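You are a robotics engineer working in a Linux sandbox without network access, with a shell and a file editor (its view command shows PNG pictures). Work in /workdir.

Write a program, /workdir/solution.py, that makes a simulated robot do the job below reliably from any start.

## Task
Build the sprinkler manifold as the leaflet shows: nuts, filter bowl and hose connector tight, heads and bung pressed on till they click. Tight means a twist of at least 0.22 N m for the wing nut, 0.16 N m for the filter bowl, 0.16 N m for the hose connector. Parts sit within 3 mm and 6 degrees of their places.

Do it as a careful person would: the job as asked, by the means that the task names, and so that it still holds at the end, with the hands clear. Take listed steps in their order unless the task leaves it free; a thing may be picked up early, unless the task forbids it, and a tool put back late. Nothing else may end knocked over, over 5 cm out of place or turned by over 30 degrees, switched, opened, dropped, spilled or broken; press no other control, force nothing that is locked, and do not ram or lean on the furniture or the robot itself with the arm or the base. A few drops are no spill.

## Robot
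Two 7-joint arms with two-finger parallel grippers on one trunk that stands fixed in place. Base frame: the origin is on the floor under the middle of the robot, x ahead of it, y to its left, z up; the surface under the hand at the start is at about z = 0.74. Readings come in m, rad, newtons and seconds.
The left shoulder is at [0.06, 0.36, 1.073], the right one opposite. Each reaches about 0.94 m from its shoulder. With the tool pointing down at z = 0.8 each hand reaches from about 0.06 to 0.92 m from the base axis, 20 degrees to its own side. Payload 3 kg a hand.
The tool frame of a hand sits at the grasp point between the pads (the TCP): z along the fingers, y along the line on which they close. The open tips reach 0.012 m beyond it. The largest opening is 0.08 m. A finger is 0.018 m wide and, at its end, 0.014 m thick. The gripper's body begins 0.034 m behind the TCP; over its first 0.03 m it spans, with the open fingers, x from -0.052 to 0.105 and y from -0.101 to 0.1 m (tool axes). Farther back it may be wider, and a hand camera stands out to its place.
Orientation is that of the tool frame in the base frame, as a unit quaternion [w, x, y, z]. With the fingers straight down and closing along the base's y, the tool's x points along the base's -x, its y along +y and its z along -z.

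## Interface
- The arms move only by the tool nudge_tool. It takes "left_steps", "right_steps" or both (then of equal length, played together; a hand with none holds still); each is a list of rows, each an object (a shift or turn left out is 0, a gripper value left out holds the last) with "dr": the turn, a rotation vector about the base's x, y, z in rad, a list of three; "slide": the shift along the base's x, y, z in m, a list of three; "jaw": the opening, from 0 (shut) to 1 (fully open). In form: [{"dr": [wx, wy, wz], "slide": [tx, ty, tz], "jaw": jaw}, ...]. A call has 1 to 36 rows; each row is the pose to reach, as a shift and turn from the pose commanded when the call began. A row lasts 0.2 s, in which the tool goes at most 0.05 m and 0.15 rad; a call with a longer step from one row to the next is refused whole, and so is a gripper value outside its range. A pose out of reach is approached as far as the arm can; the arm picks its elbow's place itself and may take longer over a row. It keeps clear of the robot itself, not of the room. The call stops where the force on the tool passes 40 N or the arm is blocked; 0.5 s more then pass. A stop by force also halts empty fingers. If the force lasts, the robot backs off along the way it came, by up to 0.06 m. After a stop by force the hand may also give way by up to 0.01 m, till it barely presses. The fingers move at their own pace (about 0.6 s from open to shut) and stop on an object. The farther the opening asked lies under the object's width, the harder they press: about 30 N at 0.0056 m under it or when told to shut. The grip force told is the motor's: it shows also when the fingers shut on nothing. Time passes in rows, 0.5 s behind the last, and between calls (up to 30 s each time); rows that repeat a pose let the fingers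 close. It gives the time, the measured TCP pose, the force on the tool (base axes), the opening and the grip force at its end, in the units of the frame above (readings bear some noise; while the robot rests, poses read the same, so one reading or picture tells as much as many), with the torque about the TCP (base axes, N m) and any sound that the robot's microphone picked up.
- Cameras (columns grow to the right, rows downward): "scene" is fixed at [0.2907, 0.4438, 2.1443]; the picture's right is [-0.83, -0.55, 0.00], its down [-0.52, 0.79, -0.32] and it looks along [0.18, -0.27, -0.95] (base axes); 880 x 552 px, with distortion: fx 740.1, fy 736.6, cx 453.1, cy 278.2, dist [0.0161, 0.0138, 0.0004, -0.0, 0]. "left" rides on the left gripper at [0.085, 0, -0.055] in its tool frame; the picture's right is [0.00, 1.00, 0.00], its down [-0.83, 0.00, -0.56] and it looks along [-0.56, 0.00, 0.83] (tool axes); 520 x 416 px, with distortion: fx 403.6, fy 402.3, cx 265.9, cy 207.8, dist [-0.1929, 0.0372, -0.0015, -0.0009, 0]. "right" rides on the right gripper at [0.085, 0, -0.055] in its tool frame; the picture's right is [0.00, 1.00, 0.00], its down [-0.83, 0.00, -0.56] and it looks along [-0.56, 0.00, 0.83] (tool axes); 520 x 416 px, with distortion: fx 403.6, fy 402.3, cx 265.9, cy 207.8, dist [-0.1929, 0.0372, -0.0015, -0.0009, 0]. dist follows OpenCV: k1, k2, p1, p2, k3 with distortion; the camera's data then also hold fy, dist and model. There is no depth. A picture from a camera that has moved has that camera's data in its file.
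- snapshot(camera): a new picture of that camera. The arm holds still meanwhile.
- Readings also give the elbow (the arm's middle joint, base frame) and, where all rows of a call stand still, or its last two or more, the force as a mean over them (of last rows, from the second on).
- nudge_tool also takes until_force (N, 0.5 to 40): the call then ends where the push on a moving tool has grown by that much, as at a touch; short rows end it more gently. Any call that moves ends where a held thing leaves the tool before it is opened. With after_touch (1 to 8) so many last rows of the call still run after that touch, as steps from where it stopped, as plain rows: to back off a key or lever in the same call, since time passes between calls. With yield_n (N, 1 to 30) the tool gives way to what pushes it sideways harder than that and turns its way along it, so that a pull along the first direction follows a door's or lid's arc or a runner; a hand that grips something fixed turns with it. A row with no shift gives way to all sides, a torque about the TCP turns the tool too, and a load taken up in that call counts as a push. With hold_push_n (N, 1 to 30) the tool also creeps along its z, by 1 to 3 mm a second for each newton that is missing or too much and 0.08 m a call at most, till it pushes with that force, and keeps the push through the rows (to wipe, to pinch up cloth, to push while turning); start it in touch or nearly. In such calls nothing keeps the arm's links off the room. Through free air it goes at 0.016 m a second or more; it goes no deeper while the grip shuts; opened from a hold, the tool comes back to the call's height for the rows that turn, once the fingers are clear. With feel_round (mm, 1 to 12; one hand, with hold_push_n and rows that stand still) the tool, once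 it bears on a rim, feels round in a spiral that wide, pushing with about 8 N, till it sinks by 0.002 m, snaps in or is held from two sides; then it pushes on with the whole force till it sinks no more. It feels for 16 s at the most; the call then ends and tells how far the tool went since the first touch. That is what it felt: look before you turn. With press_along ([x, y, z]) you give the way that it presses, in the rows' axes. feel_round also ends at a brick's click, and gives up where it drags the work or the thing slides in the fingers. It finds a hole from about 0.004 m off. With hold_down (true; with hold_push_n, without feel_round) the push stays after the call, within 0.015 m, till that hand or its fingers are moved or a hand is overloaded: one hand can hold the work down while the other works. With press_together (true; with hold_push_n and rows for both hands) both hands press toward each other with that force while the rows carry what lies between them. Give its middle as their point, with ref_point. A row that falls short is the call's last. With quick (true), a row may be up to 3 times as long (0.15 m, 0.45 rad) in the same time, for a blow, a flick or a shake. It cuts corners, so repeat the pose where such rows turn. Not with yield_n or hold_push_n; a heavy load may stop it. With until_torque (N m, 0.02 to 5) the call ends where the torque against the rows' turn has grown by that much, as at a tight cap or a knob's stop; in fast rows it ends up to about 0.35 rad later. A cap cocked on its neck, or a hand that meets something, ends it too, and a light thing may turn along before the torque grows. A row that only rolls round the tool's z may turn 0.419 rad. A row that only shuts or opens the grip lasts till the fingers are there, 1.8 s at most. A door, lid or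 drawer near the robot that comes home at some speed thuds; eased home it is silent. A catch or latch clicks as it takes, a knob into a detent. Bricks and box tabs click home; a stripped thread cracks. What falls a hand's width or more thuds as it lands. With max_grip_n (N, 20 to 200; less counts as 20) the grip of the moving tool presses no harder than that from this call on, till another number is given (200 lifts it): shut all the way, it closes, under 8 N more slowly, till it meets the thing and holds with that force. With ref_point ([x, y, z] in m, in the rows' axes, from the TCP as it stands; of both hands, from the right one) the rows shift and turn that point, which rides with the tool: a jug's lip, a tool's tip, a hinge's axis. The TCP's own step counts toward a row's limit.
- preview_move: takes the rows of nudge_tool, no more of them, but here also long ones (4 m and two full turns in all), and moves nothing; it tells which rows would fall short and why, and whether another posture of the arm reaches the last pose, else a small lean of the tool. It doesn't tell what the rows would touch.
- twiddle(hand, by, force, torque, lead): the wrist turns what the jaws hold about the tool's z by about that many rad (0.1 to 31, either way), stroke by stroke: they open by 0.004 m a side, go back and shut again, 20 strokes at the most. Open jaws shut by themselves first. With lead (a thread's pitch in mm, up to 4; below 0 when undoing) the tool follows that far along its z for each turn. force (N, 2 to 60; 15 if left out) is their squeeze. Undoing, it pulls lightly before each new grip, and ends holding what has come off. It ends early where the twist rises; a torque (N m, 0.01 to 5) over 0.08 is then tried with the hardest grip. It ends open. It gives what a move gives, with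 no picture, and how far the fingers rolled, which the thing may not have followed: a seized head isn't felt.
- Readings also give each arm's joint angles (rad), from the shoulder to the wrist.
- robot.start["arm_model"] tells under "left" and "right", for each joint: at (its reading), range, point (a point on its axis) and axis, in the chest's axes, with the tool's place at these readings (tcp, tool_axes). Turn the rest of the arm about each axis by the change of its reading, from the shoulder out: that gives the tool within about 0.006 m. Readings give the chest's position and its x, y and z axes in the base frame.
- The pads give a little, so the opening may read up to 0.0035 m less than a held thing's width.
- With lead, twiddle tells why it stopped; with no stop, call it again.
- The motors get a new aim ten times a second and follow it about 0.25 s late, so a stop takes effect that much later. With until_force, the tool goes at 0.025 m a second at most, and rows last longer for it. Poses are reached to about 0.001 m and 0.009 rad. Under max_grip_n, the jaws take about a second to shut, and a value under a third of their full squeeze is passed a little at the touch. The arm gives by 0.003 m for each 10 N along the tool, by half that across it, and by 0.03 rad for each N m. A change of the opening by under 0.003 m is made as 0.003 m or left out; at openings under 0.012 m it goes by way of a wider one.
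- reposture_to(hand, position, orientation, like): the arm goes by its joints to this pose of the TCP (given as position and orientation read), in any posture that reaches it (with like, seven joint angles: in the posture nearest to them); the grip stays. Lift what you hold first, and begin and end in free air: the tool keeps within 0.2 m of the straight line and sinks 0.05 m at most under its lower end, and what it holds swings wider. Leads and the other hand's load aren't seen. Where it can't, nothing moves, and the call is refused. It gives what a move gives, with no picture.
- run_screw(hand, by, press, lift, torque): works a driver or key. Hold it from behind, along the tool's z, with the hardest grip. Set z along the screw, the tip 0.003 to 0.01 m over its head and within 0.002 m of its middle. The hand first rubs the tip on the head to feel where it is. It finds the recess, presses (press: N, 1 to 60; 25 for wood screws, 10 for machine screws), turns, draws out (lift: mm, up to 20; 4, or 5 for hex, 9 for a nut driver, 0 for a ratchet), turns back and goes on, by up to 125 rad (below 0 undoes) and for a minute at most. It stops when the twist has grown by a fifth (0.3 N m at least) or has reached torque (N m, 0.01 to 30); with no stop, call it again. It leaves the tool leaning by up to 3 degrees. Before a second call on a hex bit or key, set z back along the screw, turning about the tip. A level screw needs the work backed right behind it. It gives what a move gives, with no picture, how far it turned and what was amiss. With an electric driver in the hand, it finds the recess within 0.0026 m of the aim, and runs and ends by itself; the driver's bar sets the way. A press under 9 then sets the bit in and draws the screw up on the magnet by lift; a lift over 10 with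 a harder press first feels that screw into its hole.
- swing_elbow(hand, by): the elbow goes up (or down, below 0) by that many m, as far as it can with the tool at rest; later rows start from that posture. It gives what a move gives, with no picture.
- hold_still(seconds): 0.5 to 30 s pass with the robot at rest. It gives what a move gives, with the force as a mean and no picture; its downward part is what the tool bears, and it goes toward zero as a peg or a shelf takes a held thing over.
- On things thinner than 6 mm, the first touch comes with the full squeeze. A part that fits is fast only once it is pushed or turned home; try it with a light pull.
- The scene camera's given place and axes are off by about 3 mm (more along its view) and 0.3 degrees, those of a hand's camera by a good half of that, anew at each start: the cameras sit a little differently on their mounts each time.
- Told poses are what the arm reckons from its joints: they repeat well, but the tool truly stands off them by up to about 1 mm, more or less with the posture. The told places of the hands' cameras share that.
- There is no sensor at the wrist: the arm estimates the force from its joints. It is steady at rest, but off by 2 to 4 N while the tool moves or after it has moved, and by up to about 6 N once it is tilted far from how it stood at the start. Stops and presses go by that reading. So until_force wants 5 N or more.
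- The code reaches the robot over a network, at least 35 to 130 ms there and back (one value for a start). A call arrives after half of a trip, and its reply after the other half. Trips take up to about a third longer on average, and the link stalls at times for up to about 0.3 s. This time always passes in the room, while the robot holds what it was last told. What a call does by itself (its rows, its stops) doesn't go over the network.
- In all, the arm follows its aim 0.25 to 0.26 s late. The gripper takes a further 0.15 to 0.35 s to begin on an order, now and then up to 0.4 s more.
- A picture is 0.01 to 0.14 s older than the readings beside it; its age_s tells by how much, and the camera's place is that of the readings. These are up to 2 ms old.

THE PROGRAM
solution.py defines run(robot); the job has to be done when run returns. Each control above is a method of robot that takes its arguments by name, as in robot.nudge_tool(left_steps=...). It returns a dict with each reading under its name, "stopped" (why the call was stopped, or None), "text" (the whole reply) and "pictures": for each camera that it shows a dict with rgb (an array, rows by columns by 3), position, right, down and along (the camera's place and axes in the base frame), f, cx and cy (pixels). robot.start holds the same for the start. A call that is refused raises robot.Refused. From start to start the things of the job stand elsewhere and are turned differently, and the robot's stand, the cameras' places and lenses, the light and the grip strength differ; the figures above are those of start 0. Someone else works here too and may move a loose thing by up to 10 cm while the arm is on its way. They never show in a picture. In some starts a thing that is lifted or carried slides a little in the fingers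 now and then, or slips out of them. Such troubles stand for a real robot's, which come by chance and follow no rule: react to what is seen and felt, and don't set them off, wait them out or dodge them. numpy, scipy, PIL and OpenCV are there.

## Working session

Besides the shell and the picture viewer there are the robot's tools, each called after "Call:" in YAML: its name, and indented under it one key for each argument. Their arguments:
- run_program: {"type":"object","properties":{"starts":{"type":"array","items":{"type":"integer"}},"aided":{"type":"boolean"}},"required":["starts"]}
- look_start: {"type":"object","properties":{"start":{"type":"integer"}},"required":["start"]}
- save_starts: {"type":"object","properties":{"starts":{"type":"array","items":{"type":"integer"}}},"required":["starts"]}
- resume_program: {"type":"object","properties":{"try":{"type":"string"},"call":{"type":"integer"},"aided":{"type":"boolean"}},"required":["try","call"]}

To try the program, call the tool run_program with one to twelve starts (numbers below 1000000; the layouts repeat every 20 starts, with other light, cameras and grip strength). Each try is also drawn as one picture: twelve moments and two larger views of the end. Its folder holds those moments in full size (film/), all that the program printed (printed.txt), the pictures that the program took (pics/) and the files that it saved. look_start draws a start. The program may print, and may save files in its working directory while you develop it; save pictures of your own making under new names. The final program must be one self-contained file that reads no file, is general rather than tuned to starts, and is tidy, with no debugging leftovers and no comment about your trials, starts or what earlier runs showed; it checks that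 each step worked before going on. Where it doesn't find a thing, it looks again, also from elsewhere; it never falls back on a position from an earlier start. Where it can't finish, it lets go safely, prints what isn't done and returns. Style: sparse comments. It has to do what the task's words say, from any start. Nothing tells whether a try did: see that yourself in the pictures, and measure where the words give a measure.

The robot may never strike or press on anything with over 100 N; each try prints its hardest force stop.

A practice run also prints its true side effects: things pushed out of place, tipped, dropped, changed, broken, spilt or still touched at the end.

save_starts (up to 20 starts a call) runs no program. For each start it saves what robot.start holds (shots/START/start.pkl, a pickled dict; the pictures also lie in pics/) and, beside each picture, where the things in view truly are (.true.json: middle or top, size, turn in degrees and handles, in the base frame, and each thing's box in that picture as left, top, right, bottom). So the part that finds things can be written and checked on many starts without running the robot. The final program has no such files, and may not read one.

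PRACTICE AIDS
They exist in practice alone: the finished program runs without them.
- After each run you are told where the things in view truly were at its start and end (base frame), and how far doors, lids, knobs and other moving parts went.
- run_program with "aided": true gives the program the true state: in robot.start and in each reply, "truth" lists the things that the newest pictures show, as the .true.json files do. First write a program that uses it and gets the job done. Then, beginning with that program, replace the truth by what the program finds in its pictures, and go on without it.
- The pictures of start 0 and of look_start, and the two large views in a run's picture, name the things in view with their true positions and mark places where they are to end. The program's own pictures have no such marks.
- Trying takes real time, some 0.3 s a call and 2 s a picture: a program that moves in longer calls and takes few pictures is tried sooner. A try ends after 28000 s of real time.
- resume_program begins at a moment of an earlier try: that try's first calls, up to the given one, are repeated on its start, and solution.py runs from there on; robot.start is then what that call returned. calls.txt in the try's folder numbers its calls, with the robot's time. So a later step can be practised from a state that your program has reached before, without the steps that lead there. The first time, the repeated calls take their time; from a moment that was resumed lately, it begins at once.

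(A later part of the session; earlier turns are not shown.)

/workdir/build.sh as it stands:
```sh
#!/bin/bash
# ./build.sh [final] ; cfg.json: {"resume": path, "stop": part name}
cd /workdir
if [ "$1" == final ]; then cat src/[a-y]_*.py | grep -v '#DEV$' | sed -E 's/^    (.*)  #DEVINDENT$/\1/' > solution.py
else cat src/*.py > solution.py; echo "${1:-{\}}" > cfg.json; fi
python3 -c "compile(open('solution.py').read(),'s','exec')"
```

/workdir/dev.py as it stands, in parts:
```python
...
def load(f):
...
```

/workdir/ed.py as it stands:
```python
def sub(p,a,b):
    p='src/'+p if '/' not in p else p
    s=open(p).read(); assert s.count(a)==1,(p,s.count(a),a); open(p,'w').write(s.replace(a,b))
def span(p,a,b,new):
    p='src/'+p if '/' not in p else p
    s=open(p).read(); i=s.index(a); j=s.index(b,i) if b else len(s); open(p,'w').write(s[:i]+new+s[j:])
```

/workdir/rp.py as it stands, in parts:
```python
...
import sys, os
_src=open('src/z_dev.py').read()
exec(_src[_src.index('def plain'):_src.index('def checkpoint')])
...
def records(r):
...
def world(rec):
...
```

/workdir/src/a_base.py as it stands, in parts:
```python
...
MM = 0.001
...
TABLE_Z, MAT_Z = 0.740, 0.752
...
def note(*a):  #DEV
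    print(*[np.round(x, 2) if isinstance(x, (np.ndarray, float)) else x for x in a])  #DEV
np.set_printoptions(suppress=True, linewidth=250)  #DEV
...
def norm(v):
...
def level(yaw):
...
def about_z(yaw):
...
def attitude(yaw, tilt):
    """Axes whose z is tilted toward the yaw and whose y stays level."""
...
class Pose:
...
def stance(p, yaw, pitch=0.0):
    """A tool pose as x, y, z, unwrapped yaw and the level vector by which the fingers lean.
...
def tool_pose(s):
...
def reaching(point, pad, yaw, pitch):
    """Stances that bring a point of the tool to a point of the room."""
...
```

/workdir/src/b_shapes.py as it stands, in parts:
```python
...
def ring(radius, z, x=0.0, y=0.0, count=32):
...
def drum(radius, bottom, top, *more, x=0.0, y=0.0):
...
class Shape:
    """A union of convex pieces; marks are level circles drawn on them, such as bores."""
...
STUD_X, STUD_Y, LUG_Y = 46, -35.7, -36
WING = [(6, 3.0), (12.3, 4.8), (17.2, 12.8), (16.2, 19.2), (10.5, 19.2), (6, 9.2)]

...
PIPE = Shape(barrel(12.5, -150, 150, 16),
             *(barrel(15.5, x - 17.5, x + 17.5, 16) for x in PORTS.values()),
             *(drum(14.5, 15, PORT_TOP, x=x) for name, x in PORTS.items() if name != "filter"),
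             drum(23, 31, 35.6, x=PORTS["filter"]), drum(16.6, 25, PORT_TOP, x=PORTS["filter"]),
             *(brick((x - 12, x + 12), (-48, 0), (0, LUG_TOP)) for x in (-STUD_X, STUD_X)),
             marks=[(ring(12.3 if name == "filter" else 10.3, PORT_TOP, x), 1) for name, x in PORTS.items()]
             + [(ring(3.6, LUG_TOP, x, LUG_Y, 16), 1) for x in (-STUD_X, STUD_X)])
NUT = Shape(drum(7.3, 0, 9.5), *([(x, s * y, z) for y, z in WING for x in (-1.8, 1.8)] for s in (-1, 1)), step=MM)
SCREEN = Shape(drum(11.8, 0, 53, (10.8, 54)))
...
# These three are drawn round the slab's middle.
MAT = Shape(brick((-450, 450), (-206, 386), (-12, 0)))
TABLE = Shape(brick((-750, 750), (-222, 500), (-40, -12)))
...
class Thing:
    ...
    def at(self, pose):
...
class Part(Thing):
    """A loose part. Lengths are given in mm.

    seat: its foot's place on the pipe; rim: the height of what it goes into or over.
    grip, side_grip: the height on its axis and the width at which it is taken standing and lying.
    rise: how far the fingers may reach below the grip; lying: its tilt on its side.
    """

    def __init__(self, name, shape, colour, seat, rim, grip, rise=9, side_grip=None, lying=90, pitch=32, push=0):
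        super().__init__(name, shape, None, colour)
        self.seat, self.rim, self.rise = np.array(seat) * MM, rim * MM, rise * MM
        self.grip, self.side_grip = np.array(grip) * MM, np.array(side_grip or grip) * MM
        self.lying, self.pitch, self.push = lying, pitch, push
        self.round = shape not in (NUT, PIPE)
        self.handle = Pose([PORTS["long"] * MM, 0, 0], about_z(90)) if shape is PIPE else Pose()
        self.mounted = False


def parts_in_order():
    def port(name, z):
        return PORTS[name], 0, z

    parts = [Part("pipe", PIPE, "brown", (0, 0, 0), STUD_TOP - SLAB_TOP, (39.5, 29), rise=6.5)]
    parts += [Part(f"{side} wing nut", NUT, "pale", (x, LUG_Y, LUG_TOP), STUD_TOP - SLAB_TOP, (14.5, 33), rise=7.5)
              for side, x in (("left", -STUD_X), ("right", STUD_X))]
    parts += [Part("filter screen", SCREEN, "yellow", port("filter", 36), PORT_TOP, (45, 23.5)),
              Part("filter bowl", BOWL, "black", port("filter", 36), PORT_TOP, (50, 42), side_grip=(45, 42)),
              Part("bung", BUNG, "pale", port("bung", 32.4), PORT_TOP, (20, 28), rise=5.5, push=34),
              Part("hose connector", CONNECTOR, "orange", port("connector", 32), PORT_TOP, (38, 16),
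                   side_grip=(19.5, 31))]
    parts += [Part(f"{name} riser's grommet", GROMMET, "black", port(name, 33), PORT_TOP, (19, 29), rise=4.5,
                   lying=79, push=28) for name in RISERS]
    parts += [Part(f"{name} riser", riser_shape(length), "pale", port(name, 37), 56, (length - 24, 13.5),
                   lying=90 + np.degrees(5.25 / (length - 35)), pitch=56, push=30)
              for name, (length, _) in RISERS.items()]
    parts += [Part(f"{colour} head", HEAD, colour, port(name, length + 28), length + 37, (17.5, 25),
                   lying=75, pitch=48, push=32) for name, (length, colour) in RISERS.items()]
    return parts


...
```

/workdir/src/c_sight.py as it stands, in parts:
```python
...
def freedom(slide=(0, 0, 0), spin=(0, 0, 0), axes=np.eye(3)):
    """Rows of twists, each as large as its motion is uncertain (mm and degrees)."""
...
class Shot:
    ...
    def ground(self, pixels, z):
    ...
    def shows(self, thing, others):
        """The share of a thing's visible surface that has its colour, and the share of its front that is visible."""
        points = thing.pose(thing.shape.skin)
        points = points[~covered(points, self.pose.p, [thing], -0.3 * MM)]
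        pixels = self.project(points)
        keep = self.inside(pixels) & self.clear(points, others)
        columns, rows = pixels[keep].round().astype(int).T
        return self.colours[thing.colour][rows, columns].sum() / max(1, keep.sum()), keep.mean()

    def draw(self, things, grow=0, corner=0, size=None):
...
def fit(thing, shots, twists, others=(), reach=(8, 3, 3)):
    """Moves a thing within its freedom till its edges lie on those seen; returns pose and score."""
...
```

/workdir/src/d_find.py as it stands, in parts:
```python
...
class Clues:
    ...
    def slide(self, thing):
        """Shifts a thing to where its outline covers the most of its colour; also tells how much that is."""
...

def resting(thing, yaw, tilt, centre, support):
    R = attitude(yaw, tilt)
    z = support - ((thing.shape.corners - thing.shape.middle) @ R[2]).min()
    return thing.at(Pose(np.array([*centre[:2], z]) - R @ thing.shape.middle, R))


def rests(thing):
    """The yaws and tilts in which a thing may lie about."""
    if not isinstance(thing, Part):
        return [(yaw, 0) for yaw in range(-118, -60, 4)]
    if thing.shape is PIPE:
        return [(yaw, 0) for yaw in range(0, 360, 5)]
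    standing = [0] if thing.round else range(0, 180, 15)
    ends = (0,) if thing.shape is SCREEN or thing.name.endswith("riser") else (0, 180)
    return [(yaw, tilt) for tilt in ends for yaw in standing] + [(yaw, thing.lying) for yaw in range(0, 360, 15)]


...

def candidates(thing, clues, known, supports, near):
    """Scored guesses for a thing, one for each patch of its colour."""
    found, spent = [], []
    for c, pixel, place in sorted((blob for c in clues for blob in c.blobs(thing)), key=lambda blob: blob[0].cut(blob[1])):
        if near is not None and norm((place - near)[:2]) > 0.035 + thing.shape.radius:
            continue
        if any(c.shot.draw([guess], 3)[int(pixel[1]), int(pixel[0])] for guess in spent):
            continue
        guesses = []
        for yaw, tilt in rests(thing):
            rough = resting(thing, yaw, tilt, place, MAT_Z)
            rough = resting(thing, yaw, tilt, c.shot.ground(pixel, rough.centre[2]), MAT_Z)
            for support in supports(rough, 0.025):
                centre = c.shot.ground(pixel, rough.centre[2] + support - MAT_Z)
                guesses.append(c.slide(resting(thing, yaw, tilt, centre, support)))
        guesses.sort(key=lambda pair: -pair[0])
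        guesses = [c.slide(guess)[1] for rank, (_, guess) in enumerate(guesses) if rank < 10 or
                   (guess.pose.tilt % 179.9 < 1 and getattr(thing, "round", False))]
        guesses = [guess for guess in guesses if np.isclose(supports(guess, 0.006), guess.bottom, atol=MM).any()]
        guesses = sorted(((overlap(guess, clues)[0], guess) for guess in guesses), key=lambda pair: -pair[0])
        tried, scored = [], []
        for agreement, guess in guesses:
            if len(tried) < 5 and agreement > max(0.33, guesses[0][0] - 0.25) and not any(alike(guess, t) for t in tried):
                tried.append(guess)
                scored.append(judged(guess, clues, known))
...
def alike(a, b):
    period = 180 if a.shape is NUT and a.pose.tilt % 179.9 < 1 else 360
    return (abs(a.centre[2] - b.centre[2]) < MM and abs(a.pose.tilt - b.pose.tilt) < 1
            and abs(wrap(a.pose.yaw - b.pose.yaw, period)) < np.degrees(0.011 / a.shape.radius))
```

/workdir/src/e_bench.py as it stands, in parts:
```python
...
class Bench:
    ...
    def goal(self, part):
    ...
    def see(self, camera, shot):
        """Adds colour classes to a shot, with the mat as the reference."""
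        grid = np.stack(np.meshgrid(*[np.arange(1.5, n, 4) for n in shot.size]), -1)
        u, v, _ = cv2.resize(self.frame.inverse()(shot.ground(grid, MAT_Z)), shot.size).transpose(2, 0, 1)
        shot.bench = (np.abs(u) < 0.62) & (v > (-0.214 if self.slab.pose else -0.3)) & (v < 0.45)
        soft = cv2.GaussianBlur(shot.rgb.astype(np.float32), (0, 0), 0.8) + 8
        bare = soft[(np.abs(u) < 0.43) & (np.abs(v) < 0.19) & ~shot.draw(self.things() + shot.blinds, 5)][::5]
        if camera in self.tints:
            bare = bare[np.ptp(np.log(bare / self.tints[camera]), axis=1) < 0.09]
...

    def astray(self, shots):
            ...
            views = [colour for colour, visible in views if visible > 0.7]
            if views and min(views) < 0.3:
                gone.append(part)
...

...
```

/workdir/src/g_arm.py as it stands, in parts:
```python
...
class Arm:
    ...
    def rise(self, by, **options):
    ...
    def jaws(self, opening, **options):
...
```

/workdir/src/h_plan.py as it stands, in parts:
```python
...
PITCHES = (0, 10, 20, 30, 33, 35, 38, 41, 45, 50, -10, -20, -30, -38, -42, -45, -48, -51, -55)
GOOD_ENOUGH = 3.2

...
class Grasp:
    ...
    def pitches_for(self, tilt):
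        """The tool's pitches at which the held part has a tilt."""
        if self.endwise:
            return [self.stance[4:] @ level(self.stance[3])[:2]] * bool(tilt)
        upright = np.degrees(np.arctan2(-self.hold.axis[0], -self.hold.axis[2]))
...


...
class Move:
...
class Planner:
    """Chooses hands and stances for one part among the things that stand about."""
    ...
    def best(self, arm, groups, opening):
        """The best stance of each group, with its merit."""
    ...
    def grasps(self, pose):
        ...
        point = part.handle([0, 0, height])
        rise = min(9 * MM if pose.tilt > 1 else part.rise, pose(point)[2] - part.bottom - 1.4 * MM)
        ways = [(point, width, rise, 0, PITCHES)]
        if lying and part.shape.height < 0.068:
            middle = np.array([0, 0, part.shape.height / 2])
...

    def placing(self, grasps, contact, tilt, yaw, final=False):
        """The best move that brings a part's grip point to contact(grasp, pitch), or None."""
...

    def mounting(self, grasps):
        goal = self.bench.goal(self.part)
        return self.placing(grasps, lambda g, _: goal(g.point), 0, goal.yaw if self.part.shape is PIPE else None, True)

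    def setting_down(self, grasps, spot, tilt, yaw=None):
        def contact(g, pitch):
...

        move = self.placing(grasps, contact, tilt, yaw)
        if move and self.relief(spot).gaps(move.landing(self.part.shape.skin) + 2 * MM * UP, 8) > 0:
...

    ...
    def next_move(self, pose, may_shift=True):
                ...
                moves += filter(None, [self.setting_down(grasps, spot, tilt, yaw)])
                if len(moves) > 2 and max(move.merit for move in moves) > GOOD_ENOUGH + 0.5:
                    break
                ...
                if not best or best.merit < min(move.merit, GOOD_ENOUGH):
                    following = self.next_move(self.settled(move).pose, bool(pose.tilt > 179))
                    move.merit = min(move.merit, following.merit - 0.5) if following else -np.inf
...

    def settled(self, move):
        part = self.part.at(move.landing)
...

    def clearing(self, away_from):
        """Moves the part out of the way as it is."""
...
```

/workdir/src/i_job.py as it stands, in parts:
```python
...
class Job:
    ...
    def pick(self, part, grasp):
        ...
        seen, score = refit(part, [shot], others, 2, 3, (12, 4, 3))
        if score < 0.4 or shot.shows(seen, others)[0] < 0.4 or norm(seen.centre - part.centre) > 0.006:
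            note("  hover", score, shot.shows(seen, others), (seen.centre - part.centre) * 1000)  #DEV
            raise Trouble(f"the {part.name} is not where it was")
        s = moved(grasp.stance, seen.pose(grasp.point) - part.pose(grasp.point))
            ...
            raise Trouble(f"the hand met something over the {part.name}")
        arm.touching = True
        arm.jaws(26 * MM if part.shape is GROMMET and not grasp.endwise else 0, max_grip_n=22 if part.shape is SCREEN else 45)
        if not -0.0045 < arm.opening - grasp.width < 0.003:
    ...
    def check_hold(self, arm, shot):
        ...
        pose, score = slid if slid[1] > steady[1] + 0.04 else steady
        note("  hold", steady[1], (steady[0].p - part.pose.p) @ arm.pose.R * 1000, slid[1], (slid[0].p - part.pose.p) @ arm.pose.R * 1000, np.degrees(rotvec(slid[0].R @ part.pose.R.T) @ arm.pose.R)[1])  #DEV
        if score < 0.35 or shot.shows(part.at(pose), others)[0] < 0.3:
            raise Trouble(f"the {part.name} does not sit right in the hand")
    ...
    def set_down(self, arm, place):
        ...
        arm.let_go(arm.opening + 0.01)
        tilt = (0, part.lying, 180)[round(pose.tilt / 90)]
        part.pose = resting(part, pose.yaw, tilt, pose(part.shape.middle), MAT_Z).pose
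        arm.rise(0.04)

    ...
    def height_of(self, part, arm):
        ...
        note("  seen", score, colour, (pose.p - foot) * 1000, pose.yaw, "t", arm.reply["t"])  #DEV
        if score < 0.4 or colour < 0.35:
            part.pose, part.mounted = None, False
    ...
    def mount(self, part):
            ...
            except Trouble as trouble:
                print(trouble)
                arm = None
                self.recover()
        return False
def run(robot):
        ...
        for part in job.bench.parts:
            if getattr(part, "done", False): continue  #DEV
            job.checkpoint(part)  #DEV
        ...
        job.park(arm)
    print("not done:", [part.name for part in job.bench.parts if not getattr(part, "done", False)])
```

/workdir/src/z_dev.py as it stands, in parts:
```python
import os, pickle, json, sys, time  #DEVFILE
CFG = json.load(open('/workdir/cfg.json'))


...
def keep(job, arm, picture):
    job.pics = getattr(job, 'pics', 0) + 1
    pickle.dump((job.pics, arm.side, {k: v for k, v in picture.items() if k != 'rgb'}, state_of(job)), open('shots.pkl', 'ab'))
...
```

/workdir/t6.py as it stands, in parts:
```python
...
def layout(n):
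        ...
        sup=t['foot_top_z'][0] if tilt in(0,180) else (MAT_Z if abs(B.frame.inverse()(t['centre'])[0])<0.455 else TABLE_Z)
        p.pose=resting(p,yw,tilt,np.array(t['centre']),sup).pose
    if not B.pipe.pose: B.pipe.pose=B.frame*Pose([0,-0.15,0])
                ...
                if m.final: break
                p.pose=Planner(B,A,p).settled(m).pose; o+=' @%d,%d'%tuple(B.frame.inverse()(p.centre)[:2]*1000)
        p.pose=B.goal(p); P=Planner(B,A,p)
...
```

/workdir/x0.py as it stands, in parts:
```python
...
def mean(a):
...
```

View /workdir/v/a.png

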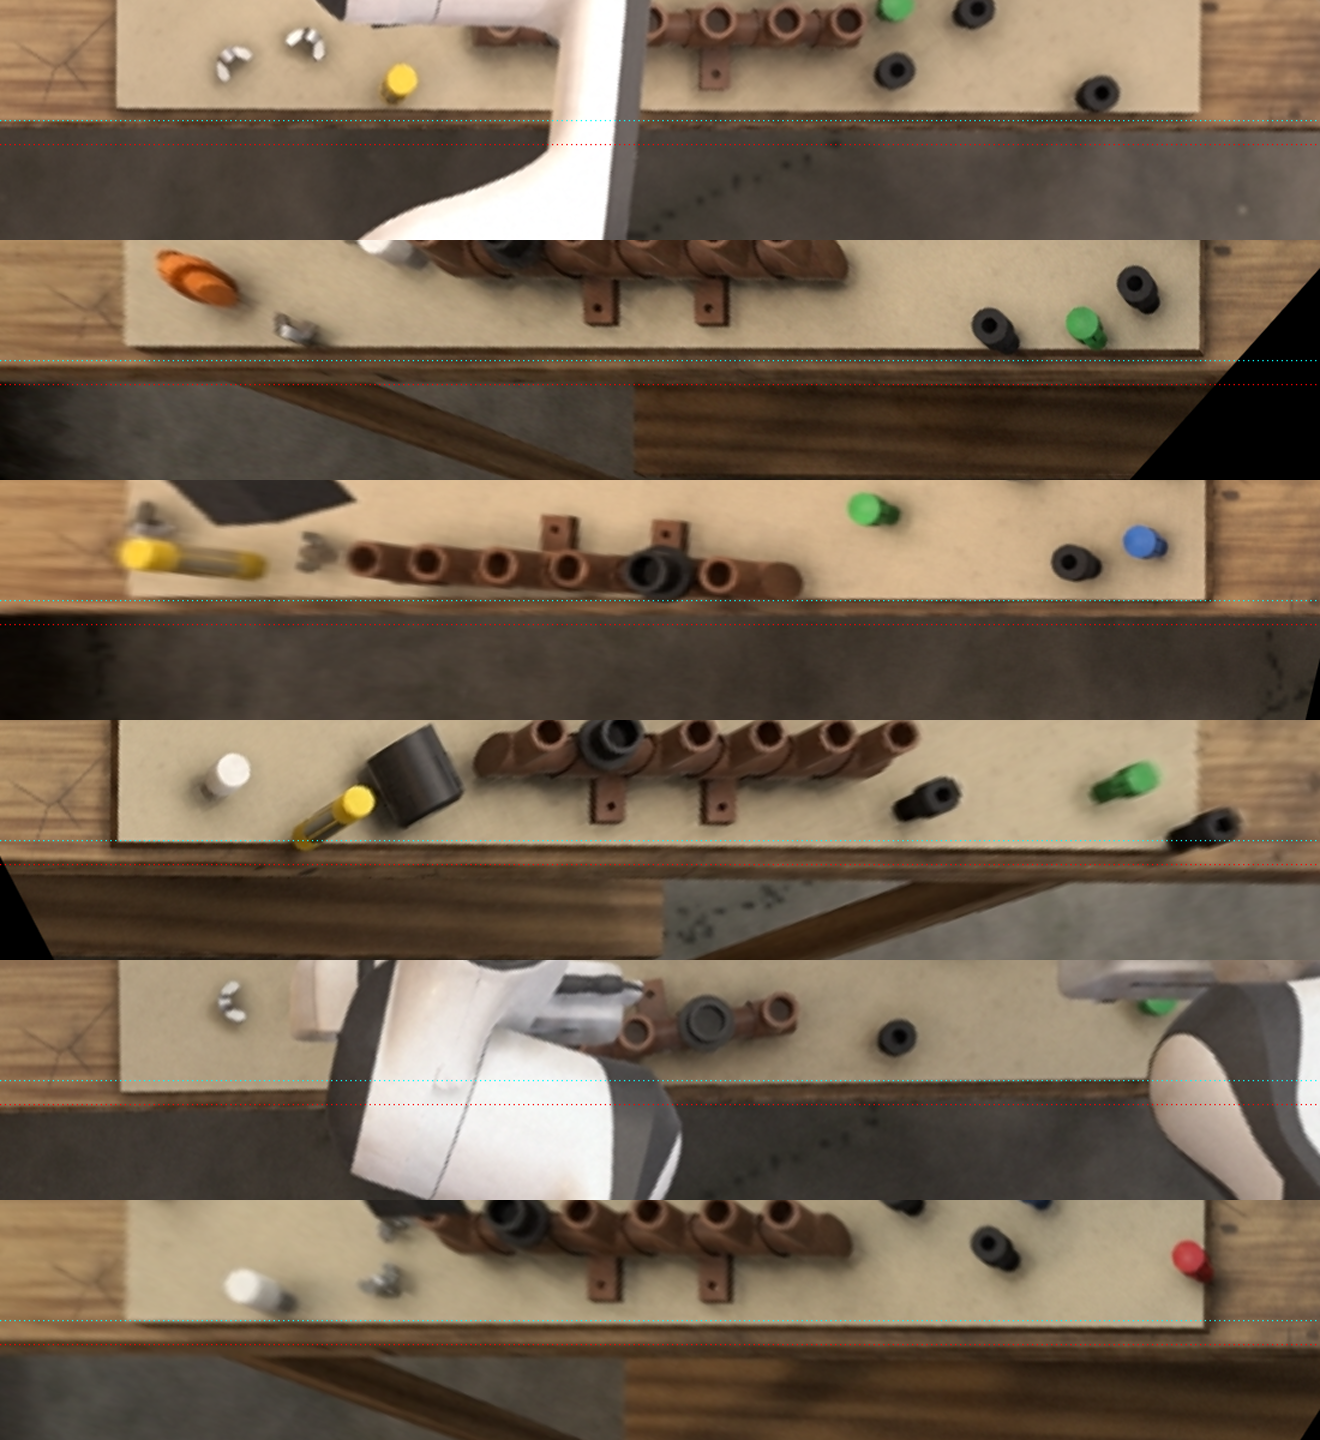

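```bash
cd /workdir && ./py - <<'EOF'
from ed import *
sub('a_base.py',"    print(*[np.round(x, 2) if isinstance(x, (np.ndarray, float)) else x for x in a])  #DEV","    print(*[np.round(x, 2) if isinstance(x, (np.ndarray, float, tuple)) else x for x in a], file=LOG, flush=True)  #DEV\nLOG = None  #DEV")
sub('z_dev.py',"CFG = json.load(open('/workdir/cfg.json'))","CFG = json.load(open('/workdir/cfg.json'))\nLOG = open('log.txt', 'w')")
sub('e_bench.py',"shot.ground(grid, MAT_Z)), shot.size)","shot.ground(grid, TABLE_Z)), shot.size)")
sub('e_bench.py',"(-0.214 if self.slab.pose else -0.3)","(-0.208 if self.slab.pose else -0.3)")
sub('e_bench.py',"(np.abs(u) < 0.43) & (np.abs(v) < 0.19)","(np.abs(u) < 0.43) & (np.abs(v) < 0.18)")
sub('b_shapes.py',"(-206, 386)","(-202, 386)")
sub('c_sight.py',"""        columns, rows = pixels[keep].round().astype(int).T
        return self.colours[thing.colour][rows, columns].sum() / max(1, keep.sum()), keep.mean()""","""        columns, rows = pixels[keep].round().astype(int).T
        inner = cv2.erode(self.draw([thing]).astype(np.uint8), np.ones((3, 3)))[rows, columns] > 0
        return self.colours[thing.colour][rows, columns][inner].sum() / max(1, inner.sum()), keep.mean()""")
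sub('i_job.py',"shot.shows(seen, others)[0] < 0.4 or","shot.shows(seen, others)[0] < 0.15 or")
sub('i_job.py',"""            note("  hover", score, shot.shows(seen, others), (seen.centre - part.centre) * 1000)  #DEV\n""","")
sub('i_job.py',"""        if score < 0.4 or shot.shows(seen""","""        note("  hover", score, shot.shows(seen, others), (seen.centre - part.centre) * 1000)  #DEV\n        if score < 0.4 or shot.shows(seen""")
sub('i_job.py',"shot.shows(part.at(pose), others)[0] < 0.3:","shot.shows(part.at(pose), others)[0] < 0.12:")
sub('i_job.py',"""@ arm.pose.R)[1])  #DEV""","""@ arm.pose.R)[1], shot.shows(part.at(pose), others))  #DEV""")
sub('i_job.py',"colour < 0.35:","colour < 0.15:")
sub('i_job.py',"""                print(trouble)
                arm = None""","""                print(trouble)
                note("!!", trouble, "call", self.robot.n)  #DEV
                arm = None""")
sub('e_bench.py',"min(views) < 0.3:","min(views) < 0.15:")
sub('z_dev.py',"    job.pics = getattr","    LOG.write('[%d]' % job.robot.n)\n    job.pics = getattr")
EOF
./build.sh '{"stop":"filter screen"}'
```

```text
(no output)
```

Call:
run_program:
  starts: [3]

```text
start 3: the program ran to its end; ended at 307 s after 125 calls; force stops 0; side effects: none; picture: runs/027_start3/film.png
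truly, at the start (base frame, m): manifold pipe middle [0.5, 0.001, 0.775], turned -95.0 degrees; rubber grommet middle [0.45, -0.403, 0.763], turned -4.0 degrees; long riser middle [0.655, -0.308, 0.818], turned -95.0 degrees; rubber grommet middle [0.427, -0.283, 0.763], turned -141.0 degrees; short riser middle [0.609, -0.33, 0.792], turned -18.0 degrees; rubber grommet middle [0.519, -0.45, 0.763], turned -9.0 degrees; medium riser middle [0.661, -0.249, 0.808], turned -95.0 degrees; filter screen middle [0.604, 0.317, 0.779], turned 92.0 degrees; wing nut middle [0.568, 0.244, 0.759], turned -169.0 degrees; wing nut middle [0.484, 0.299, 0.759], turned 69.0 degrees; red sprinkler head middle [0.595, -0.376, 0.765], turned 173.0 degrees; green sprinkler head middle [0.423, -0.357, 0.765], turned -102.0 degrees; blue sprinkler head middle [0.701, -0.443, 0.765], turned -123.0 degrees; filter bowl middle [0.698, 0.404, 0.773], turned -138.0 degrees; hose connector middle [0.527, 0.364, 0.768], turned 47.0 degrees; flushing bung middle [0.538, 0.202, 0.765], turned -119.0 degrees
truly, at the end (base frame, m): manifold pipe middle [0.635, -0.011, 0.8], turned -95.0 degrees; rubber grommet middle [0.45, -0.403, 0.763], turned -4.0 degrees; long riser middle [0.655, -0.308, 0.818], turned -95.0 degrees; rubber grommet middle [0.427, -0.283, 0.763], turned -141.0 degrees; short riser middle [0.609, -0.33, 0.792], turned -18.0 degrees; rubber grommet middle [0.519, -0.45, 0.763], turned -9.0 degrees; medium riser middle [0.661, -0.249, 0.808], turned -95.0 degrees; filter screen middle [0.604, 0.317, 0.779], turned 92.0 degrees; wing nut middle [0.568, 0.244, 0.759], turned -169.0 degrees; wing nut middle [0.473, -0.04, 0.758], turned -10.0 degrees; red sprinkler head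 middle [0.595, -0.376, 0.765], turned 173.0 degrees; green sprinkler head middle [0.423, -0.357, 0.765], turned -102.0 degrees; blue sprinkler head middle [0.701, -0.443, 0.765], turned -123.0 degrees; filter bowl middle [0.698, 0.404, 0.773], turned -138.0 degrees; hose connector middle [0.527, 0.364, 0.768], turned 47.0 degrees; flushing bung middle [0.538, 0.202, 0.765], turned -119.0 degrees
the left wing nut is not where it was
the left wing nut is not in the grip (0.0 mm)
the left wing nut is not where it was
the left wing nut is not where it was
the left wing nut is not where it was
the left wing nut is not where it was
not done: ['left wing nut', 'right wing nut', 'filter screen', 'filter bowl', 'bung', 'hose connector', "short riser's grommet", "medium riser's grommet", "long riser's grommet", 'short riser', 'medium riser', 'long riser', 'green head', 'blue head', 'red head']
```

```bash
cd /workdir && cat $(ls -d runs/* | tail -1)/log.txt | cut -c1-200 | head -120
```

```text
[2][4][7][9][11] calib right [ 2.12 -0.47 -2.19] 0.71
[14][16][19][21][23] calib left [ 0.84 -0.86  4.47] 0.65
[26][28] survey: missing [] weak []
== pipe call 28 t 52.5 cpu 15
[30][32] inspect pipe [(0.72, 0, -95, [1.0, -148.0, 23.0])]
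 move right [-5.18  0.   -0.  ] [-5.16  0.   -0.  ] 7.86 True t 31.6
[35]  hover 0.67 [0.78 0.68] [-0.36  0.48  0.  ]
[39]  picked 0.67 28.8 [-0.16  0.24  0.11]
[41]  hold 0.68 [-0.3  -0.09 -0.05] 0.68 [-0.31 -0.09 -0.04] 0.13 [0.84 0.44]
  push 7 -0.09 [-0.6  1.2 -1.8]
[47]  seen 0.68 0.83 [-0.3   0.33 -0.18] -95.05 t 101.4
== left wing nut call 47 t 101.4 cpu 18
[50][52] inspect left wing nut [(0.7, 90, -20, [-296.0, -191.0, 7.0])]
 move right [159.65  -0.     0.  ] [-5.16  0.   -0.  ] 3.12 False t 110.8
[54]  hover 0.51 [0.64 1.  ] [-0.27 -0.39  0.  ]
[58]  picked 0.51 32.4 [ 0.6  -0.02  0.09]
  set down True -0.02
[64][66] inspect left wing nut [(0.67, 90, -189, [-118.0, -148.0, 7.0])]
 move right [170.78  -0.     0.  ] [84.84  0.    0.  ] 2.88 False t 151.4
[68]  hover 0.44 [0.63 1.  ] [ 0.17 -0.54  0.  ]
[72]  picked 0.44 30.7 [ 0.03  0.73 -0.11]
  set down True 0.21
[78][80] inspect left wing nut [(0.72, 90, 80, [4.0, -152.0, 7.0])]
 move left [-99.55  -4.98 -29.58] [-150.     51.96   30.  ] 3.46 False t 76.2
[83]  hover 0.39 [0.61 1.  ] [ 0.66 -0.67  0.  ]
!! the left wing nut is not where it was call 83
[86][88] inspect left wing nut [(0.71, 90, 81, [4.0, -152.0, 7.0])]
 move left [-99.26  -4.83 -29.61] [-150.     51.96   30.  ] 3.46 False t 212.9
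[90]  hover 0.41 [0.58 1.  ] [0.38 0.02 0.  ]
!! the left wing nut is not in the grip (0.0 mm) call 93
[98][100] inspect left wing nut [(0.54, 90, -102, [44.0, -170.0, 7.0])]
 move left [-102.3    10.87   49.83] [-15.    37.67 -10.09] 3.5 False t 237.8
[102]  hover 0.31 [0.63 1.  ] [-0.12 -0.31  0.  ]
!! the left wing nut is not where it was call 102
[105][107] inspect left wing nut [(0.6, 90, -102, [44.0, -170.0, 7.0])]
 move left [-102.4    10.95   49.81] [-15.    37.67 -10.09] 3.5 False t 256.7
[109]  hover 0.32 [0.67 1.  ] [ 0.08 -0.32  0.  ]
!! the left wing nut is not where it was call 109
[112][114] inspect left wing nut [(0.6, 90, -102, [44.0, -170.0, 7.0])]
 move left [-102.28   10.84   49.83] [-15.    37.67 -10.09] 3.5 False t 275.3
[116]  hover 0.31 [0.68 1.  ] [ 0.01 -0.19  0.  ]
!! the left wing nut is not where it was call 116
[119][121] inspect left wing nut [(0.6, 90, -103, [44.0, -170.0, 7.0])]
 move left [-102.88   11.37   49.72] [-15.    37.67 -10.09] 3.5 False t 293.7
[123]  hover 0.33 [0.7 1. ] [ 0.35 -0.04  0.  ]
!! the left wing nut is not where it was call 123
```

```bash
cd /workdir && ./py rp.py 027 54,58,68,72,83,90,98,102 "left wing nut" 100 ro
```

```text
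(no output)
```

View /workdir/v/a.png

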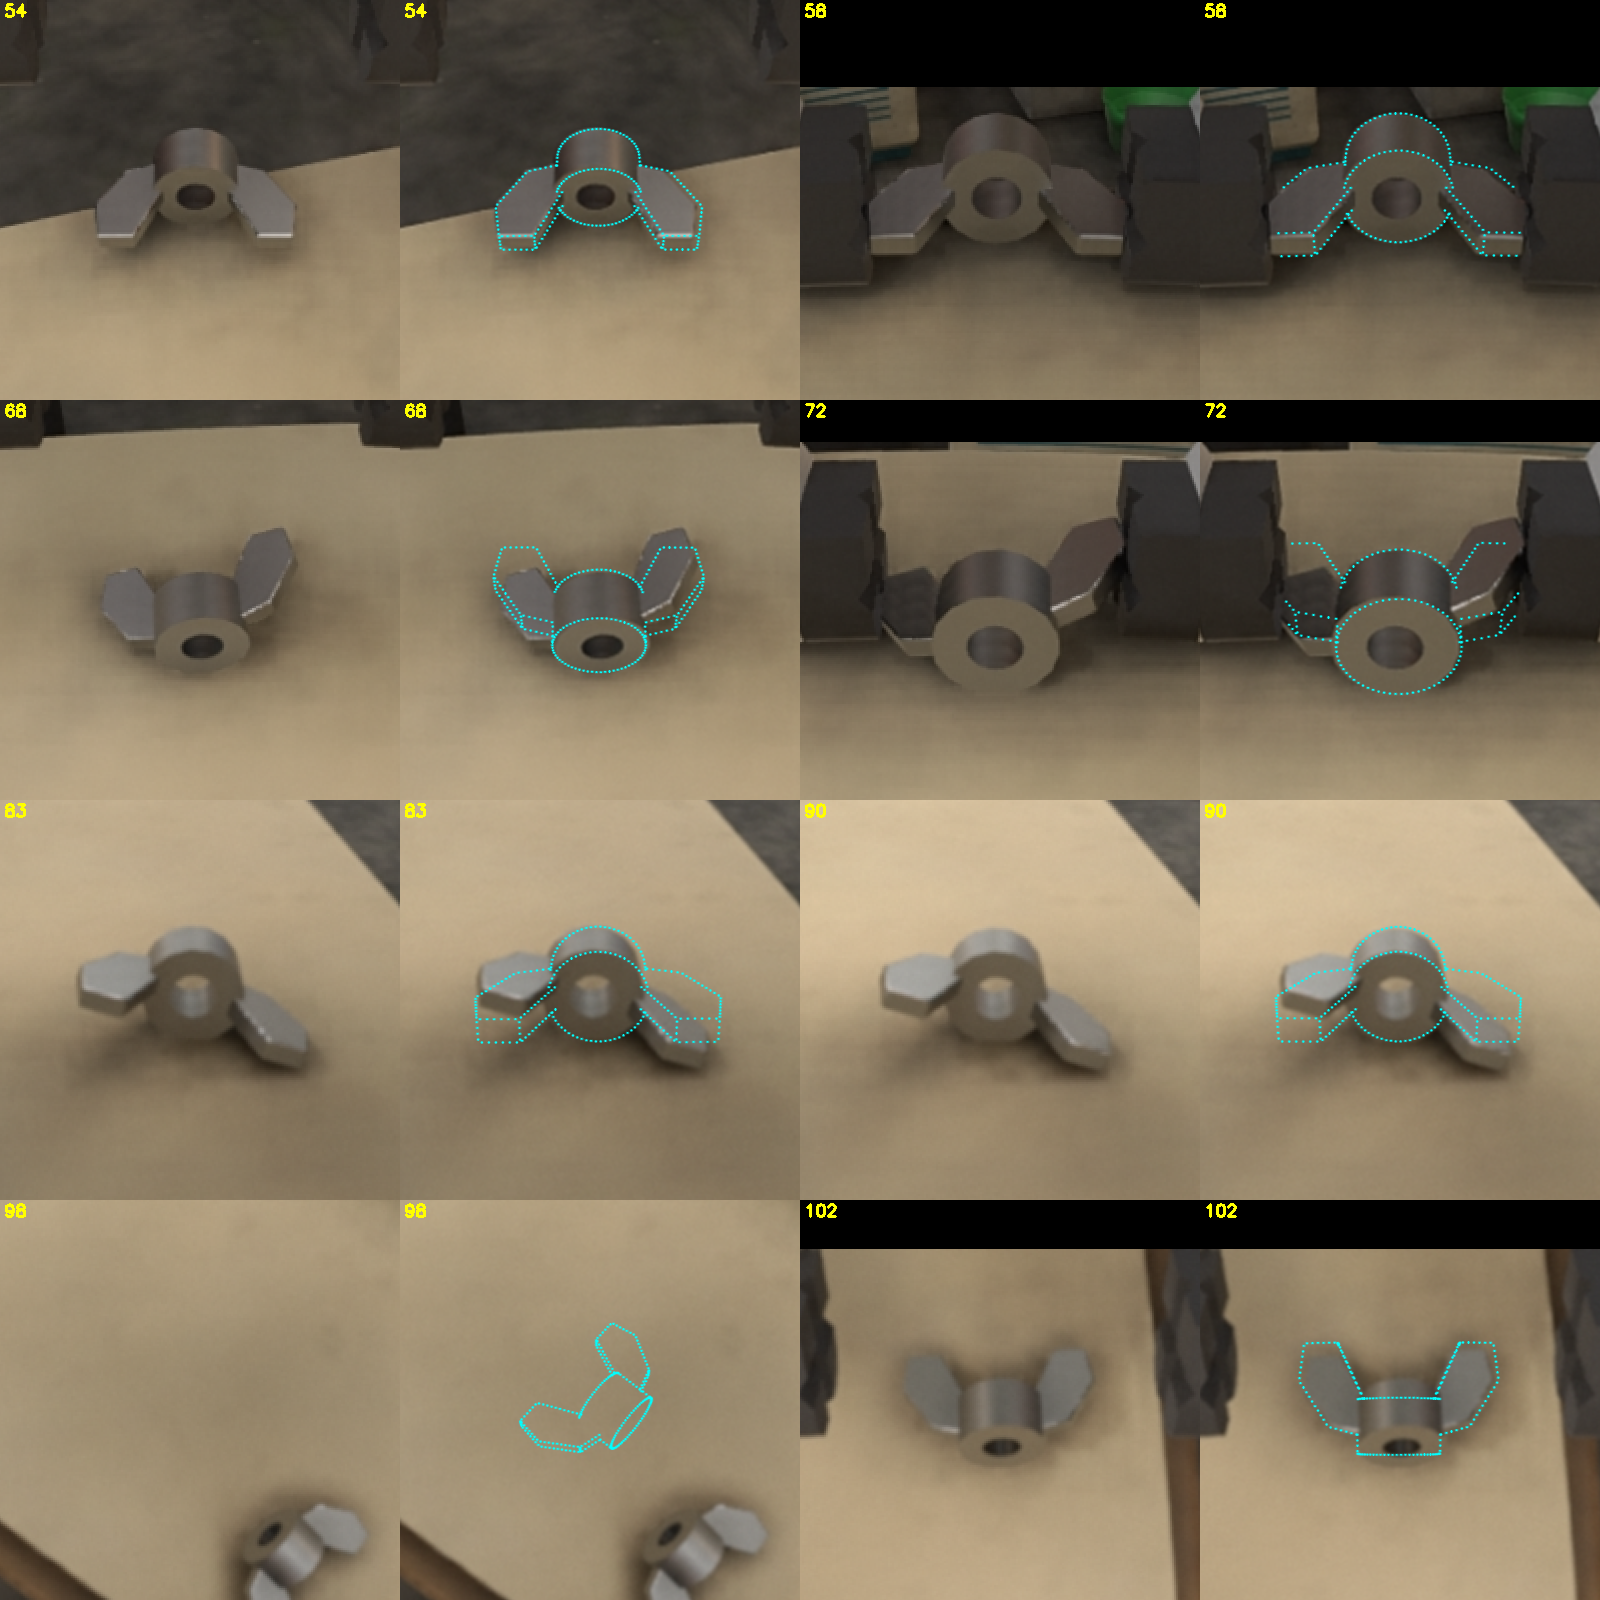

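```bash
cd /workdir && cat > t9.py <<'EOF'
from rp import *
from scipy.optimize import minimize
seen=set()
for f in glob.glob('shots/*/pics/*.true.json'):
    for t in json.load(open(f))['things']:
        if t['name']=='wing nut': seen.add((t['tilt'],tuple(t['foot_top_z'])))
print(seen)
R=records('027'); W=[world(R[k]) for k in (54,58,68,72,83,102)]
def shape(x):
    wing=[(6,x[0]),(x[1],x[2]),(x[3],x[4]),(x[5],x[6]),(x[7],x[6]),(6,x[8])]
    return Shape(drum(x[9],0,x[10]),*([(a,s*y,z) for y,z in wing for a in(-x[11],x[11])] for s in(-1,1)),marks=[(ring(x[12],0,count=16),-1),(ring(x[12],x[10],count=16),1)],step=0.7*MM)
x=np.array([3,12.3,4.8,17.2,12.8,16.2,19.2,10.5,9.2,7.3,9.5,1.8,3.2])
T=[]
for (B,A,arm,shot),(tilt,roll) in zip(W,[(90,0),(90,0),(90,None),(90,None),(90,None),(108,0)]):
    n=B.parts[1]; best=[]
    for r in ([roll] if roll is not None else [-19,19]):
        g=resting(n,n.pose.yaw,tilt,n.centre,MAT_Z); g=Thing('n',shape(x),g.pose*Pose(R=about_z(r)))
        p,s=fit(g,[shot],freedom((2,2,0.3),(2,2,3)),[],(10,4,3,3)); best.append((s,p))
    s,p=max(best,key=lambda a:a[0]); T.append(p); print(round(s,2),round(p.tilt,1),np.degrees(np.arcsin(p.R[2,1])).round(1))
def score(x,upd=False):
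    sh=shape(x); tot=[]
    for i,(B,A,arm,shot) in enumerate(W):
        p,s=fit(Thing('n',sh,T[i]),[shot],freedom((.5,.5,0.1),(1,1,1)),[],(3,)); tot.append(s)
        if upd: T[i]=p
    return np.mean(tot)
cur=score(x,True); print(cur)
for st in (0.4,0.4,0.2,0.2,0.1):
    for i in range(len(x)):
        for d in (-st,st):
            y=x.copy(); y[i]+=d; s=score(y)
            if s>cur: x,cur=y,s; break
    cur=score(x,True); print(x.round(1),round(cur,3))
EOF
./py t9.py
```

```text
{(90, (0.746, 0.772)), (90, (0.752, 0.767))}
0.56 91.0 -0.3
0.68 90.2 -1.0
0.63 91.6 -19.9
0.73 91.6 -18.7
0.6 90.7 -20.0
0.39 106.5 0.4
0.5994786001427942
[ 2.6 11.9  4.8 17.2 12.8 16.2 18.8 10.1  9.2  7.3  9.5  1.4  3.6] 0.636
[ 2.6 12.3  4.8 17.2 12.8 15.8 19.2 10.1  9.6  7.3  9.5  1.4  3.6] 0.651
[ 2.8 12.1  4.8 17.2 12.6 15.8 19.   9.9  9.4  7.3  9.5  1.4  3.4] 0.657
[ 2.6 12.1  4.8 17.  12.6 15.8 19.   9.9  9.4  7.3  9.5  1.4  3.4] 0.66
[ 2.7 12.2  4.8 16.9 12.6 15.8 19.   9.9  9.5  7.3  9.5  1.4  3.5] 0.662
```

```bash
cd /workdir && ./py - <<'EOF'
from ed import *
sub('b_shapes.py',"WING = [(6, 3.0), (12.3, 4.8), (17.2, 12.8), (16.2, 19.2), (10.5, 19.2), (6, 9.2)]","WING = [(6, 2.7), (12.2, 4.8), (16.9, 12.6), (15.8, 19), (9.9, 19), (6, 9.5)]")
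sub('b_shapes.py',"for x in (-1.8, 1.8)] for s in (-1, 1)), step=MM)","for x in (-1.5, 1.5)] for s in (-1, 1)),\n            marks=[(ring(3.5, 0, count=16), -1), (ring(3.5, 9.5, count=16), 1)], step=MM)")
sub('b_shapes.py',"""    rise: how far the fingers may reach below the grip; lying: its tilt on its side.
""","""    rise: how far the fingers may reach below the grip; lying: its tilt on its side.
    slack: the tilt from which it rights itself; pitch: the most that the hand may lean to mount it.
    push: the force that takes it home.
""")
sub('b_shapes.py',"lying=90, pitch=32, push=0):","lying=90, slack=0,\n                 pitch=32, push=0):")
sub('b_shapes.py',"self.lying, self.pitch, self.push = lying, pitch, push","self.lying, self.slack, self.pitch, self.push = lying, slack, pitch, push")
sub('b_shapes.py',"(14.5, 33), rise=7.5)","(14.5, 33),\n                   rise=7.5, slack=24)")
sub('b_shapes.py',"PORT_TOP, (45, 23.5)),","PORT_TOP, (45, 23.5), slack=8),")
sub('b_shapes.py',"side_grip=(45, 42)),","side_grip=(45, 42), slack=12),")
sub('b_shapes.py',"rise=5.5, push=34),","rise=5.5, slack=12, push=34),")
sub('b_shapes.py',"side_grip=(19.5, 31))]","side_grip=(19.5, 31), slack=10)]")
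sub('b_shapes.py',"lying=79, push=28)","lying=79, slack=12, push=28)")
sub('b_shapes.py',"lying=75, pitch=48","lying=75, slack=10, pitch=48")
sub('d_find.py',"""def resting(thing, yaw, tilt, centre, support):
    R = attitude(yaw, tilt)
""","""def resting(thing, R, centre, support):
""")
span('d_find.py',"def rests(thing):","def candidates",'''def settled(part):
    """A part as it comes to rest on the mat."""
    tilt = 0 if part.pose.tilt < 45 else 180 if part.pose.tilt > 145 else part.lying
    return resting(part, attitude(part.pose.yaw, tilt), part.centre, MAT_Z)


def rests(thing):
    """The attitudes in which a thing may lie about."""
    if not isinstance(thing, Part):
        return attitude(range(-118, -60, 4), 0)
    if thing.shape is PIPE:
        return attitude(range(0, 360, 5), 0)
    ends = (0,) if thing.shape is SCREEN or thing.name.endswith("riser") else (0, 180)
    ways = [attitude([0] if thing.round else range(0, 180, 15), tilt) for tilt in ends]
    ways.append(attitude(range(0, 360, 15), thing.lying))
    if thing.shape is NUT:
        ways += [ways[-1] @ about_z(20), ways[-1] @ about_z(-20), attitude(range(0, 360, 15), 121)]
    return np.vstack(ways)


def refit(thing, shots, others, slide=3, spin=6, reach=(6, 3, 3)):
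    """Fits the level place and the yaw of a resting thing, and how far a wing nut has rolled."""
    turning = thing.pose.tilt % 179.9 > 1 or not getattr(thing, "round", False)
    twists = freedom((slide, slide, 0), (0, 0, spin * turning))
    if thing.shape is NUT and abs(thing.pose.tilt - 90) < 1:
        twists = np.vstack([twists, freedom(spin=(0, 0, spin), axes=thing.pose.R)])
    pose, score = fit(thing, shots, twists, others, reach)
    return thing.at(pose), score


''')
sub('d_find.py',"""        for yaw, tilt in rests(thing):
            rough = resting(thing, yaw, tilt, place, MAT_Z)
            rough = resting(thing, yaw, tilt, c.shot""","""        for R in rests(thing):
            rough = resting(thing, R, place, MAT_Z)
            rough = resting(thing, R, c.shot""")
sub('d_find.py',"c.slide(resting(thing, yaw, tilt, centre, support))","c.slide(resting(thing, R, centre, support))")
sub('d_find.py',"< MM and abs(a.pose.tilt - b.pose.tilt) < 1","< MM and norm(a.pose.R[2] - b.pose.R[2]) < 0.05")
sub('d_find.py',"if rank < 10 or","if rank < 14 or")
sub('h_plan.py',"GOOD_ENOUGH = 3.2","GOOD_ENOUGH = 1.6")
sub('h_plan.py',"""        rise = min(9 * MM if pose.tilt > 1 else part.rise, pose(point)[2] - part.bottom - 1.4 * MM)
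        ways = [(point, width, rise, 0, PITCHES)]
        if lying and part.shape.height < 0.068:""","""        rise = min(9 * MM if pose.tilt > 1 else part.rise, pose(point)[2] - part.bottom - 1.4 * MM)
        ways = [(point, width, rise, 0, (0, 10, -10) if part.toppled else PITCHES)]
        if lying and part.round and part.shape.height < 0.068:""")
sub('b_shapes.py',"""        self.mounted = False
""","""        self.mounted = self.clicked = self.done = False

    @property
    def toppled(self):
        \"\"\"Whether this is a wing nut that lies with a wing close to the mat.\"\"\"
        return self.shape is NUT and 45 < self.pose.tilt < 145 and norm(self.pose.R[2, 1:]) > 0.15
""")
span('h_plan.py',"    def placing(self","    def mounting",'''    def placing(self, grasps, contact, tilts, yaw, final=False):
        """The best move that brings a part's grip point to contact(grasp, pitch), or None."""
        moves = []
        for arm in self.arms:
            options = []
            for g, tilt in ((g, tilt) for g in grasps if g.arm is arm for tilt in tilts):
                for pitch in g.pitches_for(tilt):
                    point = contact(g, pitch)
                    through = 0 if yaw is None else yaw - (tool_pose(stance(point, 0, pitch)) * g.hold).yaw
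                    yaws = arm.yaws(point, 360 if yaw is not None else 15 if final else 30, through)
                    if len(yaws) and not (final and abs(pitch) > self.part.pitch):
                        options.append((g, (tilt - tilts[0]) / 28, reaching(point, g.hold(g.point), yaws, pitch)))
            if options:
                best = self.best(arm, [option[2] for option in options], max(g.width for g, *_ in options) + 6 * MM)
                moves += [Move(g, s, merit + g.merit - cost, final)
                          for (g, cost, _), (merit, s) in zip(options, best) if np.isfinite(merit)]
        return max(moves, key=lambda move: move.merit, default=None)

''')
sub('h_plan.py',"goal(g.point), 0, goal.yaw","goal(g.point), [0], goal.yaw")
sub('h_plan.py',"""        move = self.placing(grasps, contact, tilt, yaw)""","""        raised = tilt == 0 and self.part.slack and (tool_pose(grasps[0].stance) * grasps[0].hold).tilt > 45
        move = self.placing(grasps, contact, np.array([0, 0.5, 1]) * self.part.slack if raised else [tilt], yaw)""")
sub('h_plan.py',"""            return [self.stance[4:] @ level(self.stance[3])[:2]] * bool(tilt)""","""            return [self.stance[4:] @ level(self.stance[3])[:2]] * bool(tilt > 45)""")
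sub('h_plan.py',"self.settled(move).pose","settled(part.at(move.landing)).pose")
span('h_plan.py',"    def settled(self","    def clearing","")
sub('h_plan.py',"GOOD_ENOUGH + 0.5","GOOD_ENOUGH + 2")
sub('i_job.py',"""        tilt = (0, part.lying, 180)[round(pose.tilt / 90)]
        part.pose = resting(part, pose.yaw, tilt, pose(part.shape.middle), MAT_Z).pose
""","""        part.pose = settled(part.at(pose)).pose
""")
sub('i_job.py',"if score < 0.4 or shot.shows(seen","if score < 0.3 or shot.shows(seen")
sub('i_job.py',"""        arm.touching = True
        arm.jaws(26""","""        if part.toppled:
            arm.rise(-0.006, step=0.001, until_force=6)
        arm.touching = True
        arm.jaws(26""")
sub('i_job.py',"""if getattr(part, "done", False): continue""","""if part.done: continue""")
sub('i_job.py',"""if not getattr(part, "done", False)])""","""if not part.done])""")
sub('./t6.py',"resting(p,yw,tilt,","resting(p,attitude(yw,tilt),")
sub('./t6.py',"Planner(B,A,p).settled(m).pose","settled(p.at(m.landing)).pose")
EOF
(./py t6.py 3,0 > v/o1 2>&1 &  ./py t6.py 17,9 > v/o2 2>&1; wait; cat v/o1 v/o2)
```

```text
3 [ 0.65 -0.01] 19s left wing nut: r 101/10>175/10 m3.6 @-120,-147 r -5/20>60/-46 m4.1 @-1,-151 r 60/0>0/0 m7.3 FORK ('r', 14, 155) | right wing nut: l -20/-45>-120/33 m4.7 @0,-151 r 60/-10>-15/-10 m7.2 FORK ('l', 18, -30) | filter bowl: l 42/-10>-5/-10 m3.0 @-60,-111 r 175/-38>120/40 m3.5 @-117,-150 r 45/0>30/0 m8.5 TURN ('r', 0, 110, -40) | hose connector: l -133/35>-30/-45 m4.6 @-60,-152 r 45/0>45/0 m8.2 TURN ('r', 0, 110, 50)
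0 [ 0.68 -0.  ] 14s left wing nut: NONE FORK ('r', 14, 150) | right wing nut: r 37/35>30/-31 m4.3 @-1,-150 r 29/-10>-15/-10 m7.4 FORK NONE | filter bowl: l 1/-10>-6/-10 m3.5 @-60,-111 r -6/30>0/-48 m4.0 @0,-122 r 30/0>30/0 m8.3 TURN ('r', 0, 110, -40) | hose connector: l 78/-48>-120/32 m4.5 @-119,-152 r 45/0>45/0 m7.8 TURN ('l', 10, -55, -135) | short riser: r 50/0>219/0 m3.4 @-11,-140 l -141/-42>-120/55 m3.9
17 [ 0.82 -0.08] 13s pipe: NONE | left wing nut: r 25/20>120/-46 m4.3 @-61,-153 r -60/0>0/0 m7.2 FORK ('r', 14, 135) | right wing nut: l 33/-38>-120/28 m4.7 @-1,-151 r 60/0>0/0 m7.9 FORK NONE | filter bowl: l 7/10>-185/10 m3.4 @-120,-139 r -5/20>120/-58 m3.9 @-62,-153 l -105/20>-15/20 m6.7 TURN ('r', 20, 65, -15) | hose connector: l -45/0>-185/0 m3.3 @-120,-129 r -5/41>120/-39 m3.8 @-119,-151 l -120/10>-45/10 m6.8 TURN ('l', 20, -45, -80)
9 [ 0.77 -0.01] 15s left wing nut: NONE FORK ('r', 18, 155) | right wing nut: l -113/-38>30/28 m3.9 @0,-126 r 29/0>0/0 m8.5 FORK ('l', 18, -10) | filter bowl: l 27/-55>-120/23 m4.7 @-62,-150 l -29/0>-15/0 m8.4 TURN ('l', 0, 55, -95) | bung: l -102/30>-30/30 m5.3 | hose connector: l -62/38>-90/-42 m4.5 @-120,-151 l -30/0>-45/0 m8.2 TURN ('l', 10, -45, -130) | long grommet: r -122/-15>92/-15 m4.0E @60,-152 l 1/35>-30/-32 m4.5 @-59,-150 l -30/0>-60/0 m7.6 | red head: r 45/30>150/-60 m3.8 @-62,-178 r 150/-38>-30/37 m4.9
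```

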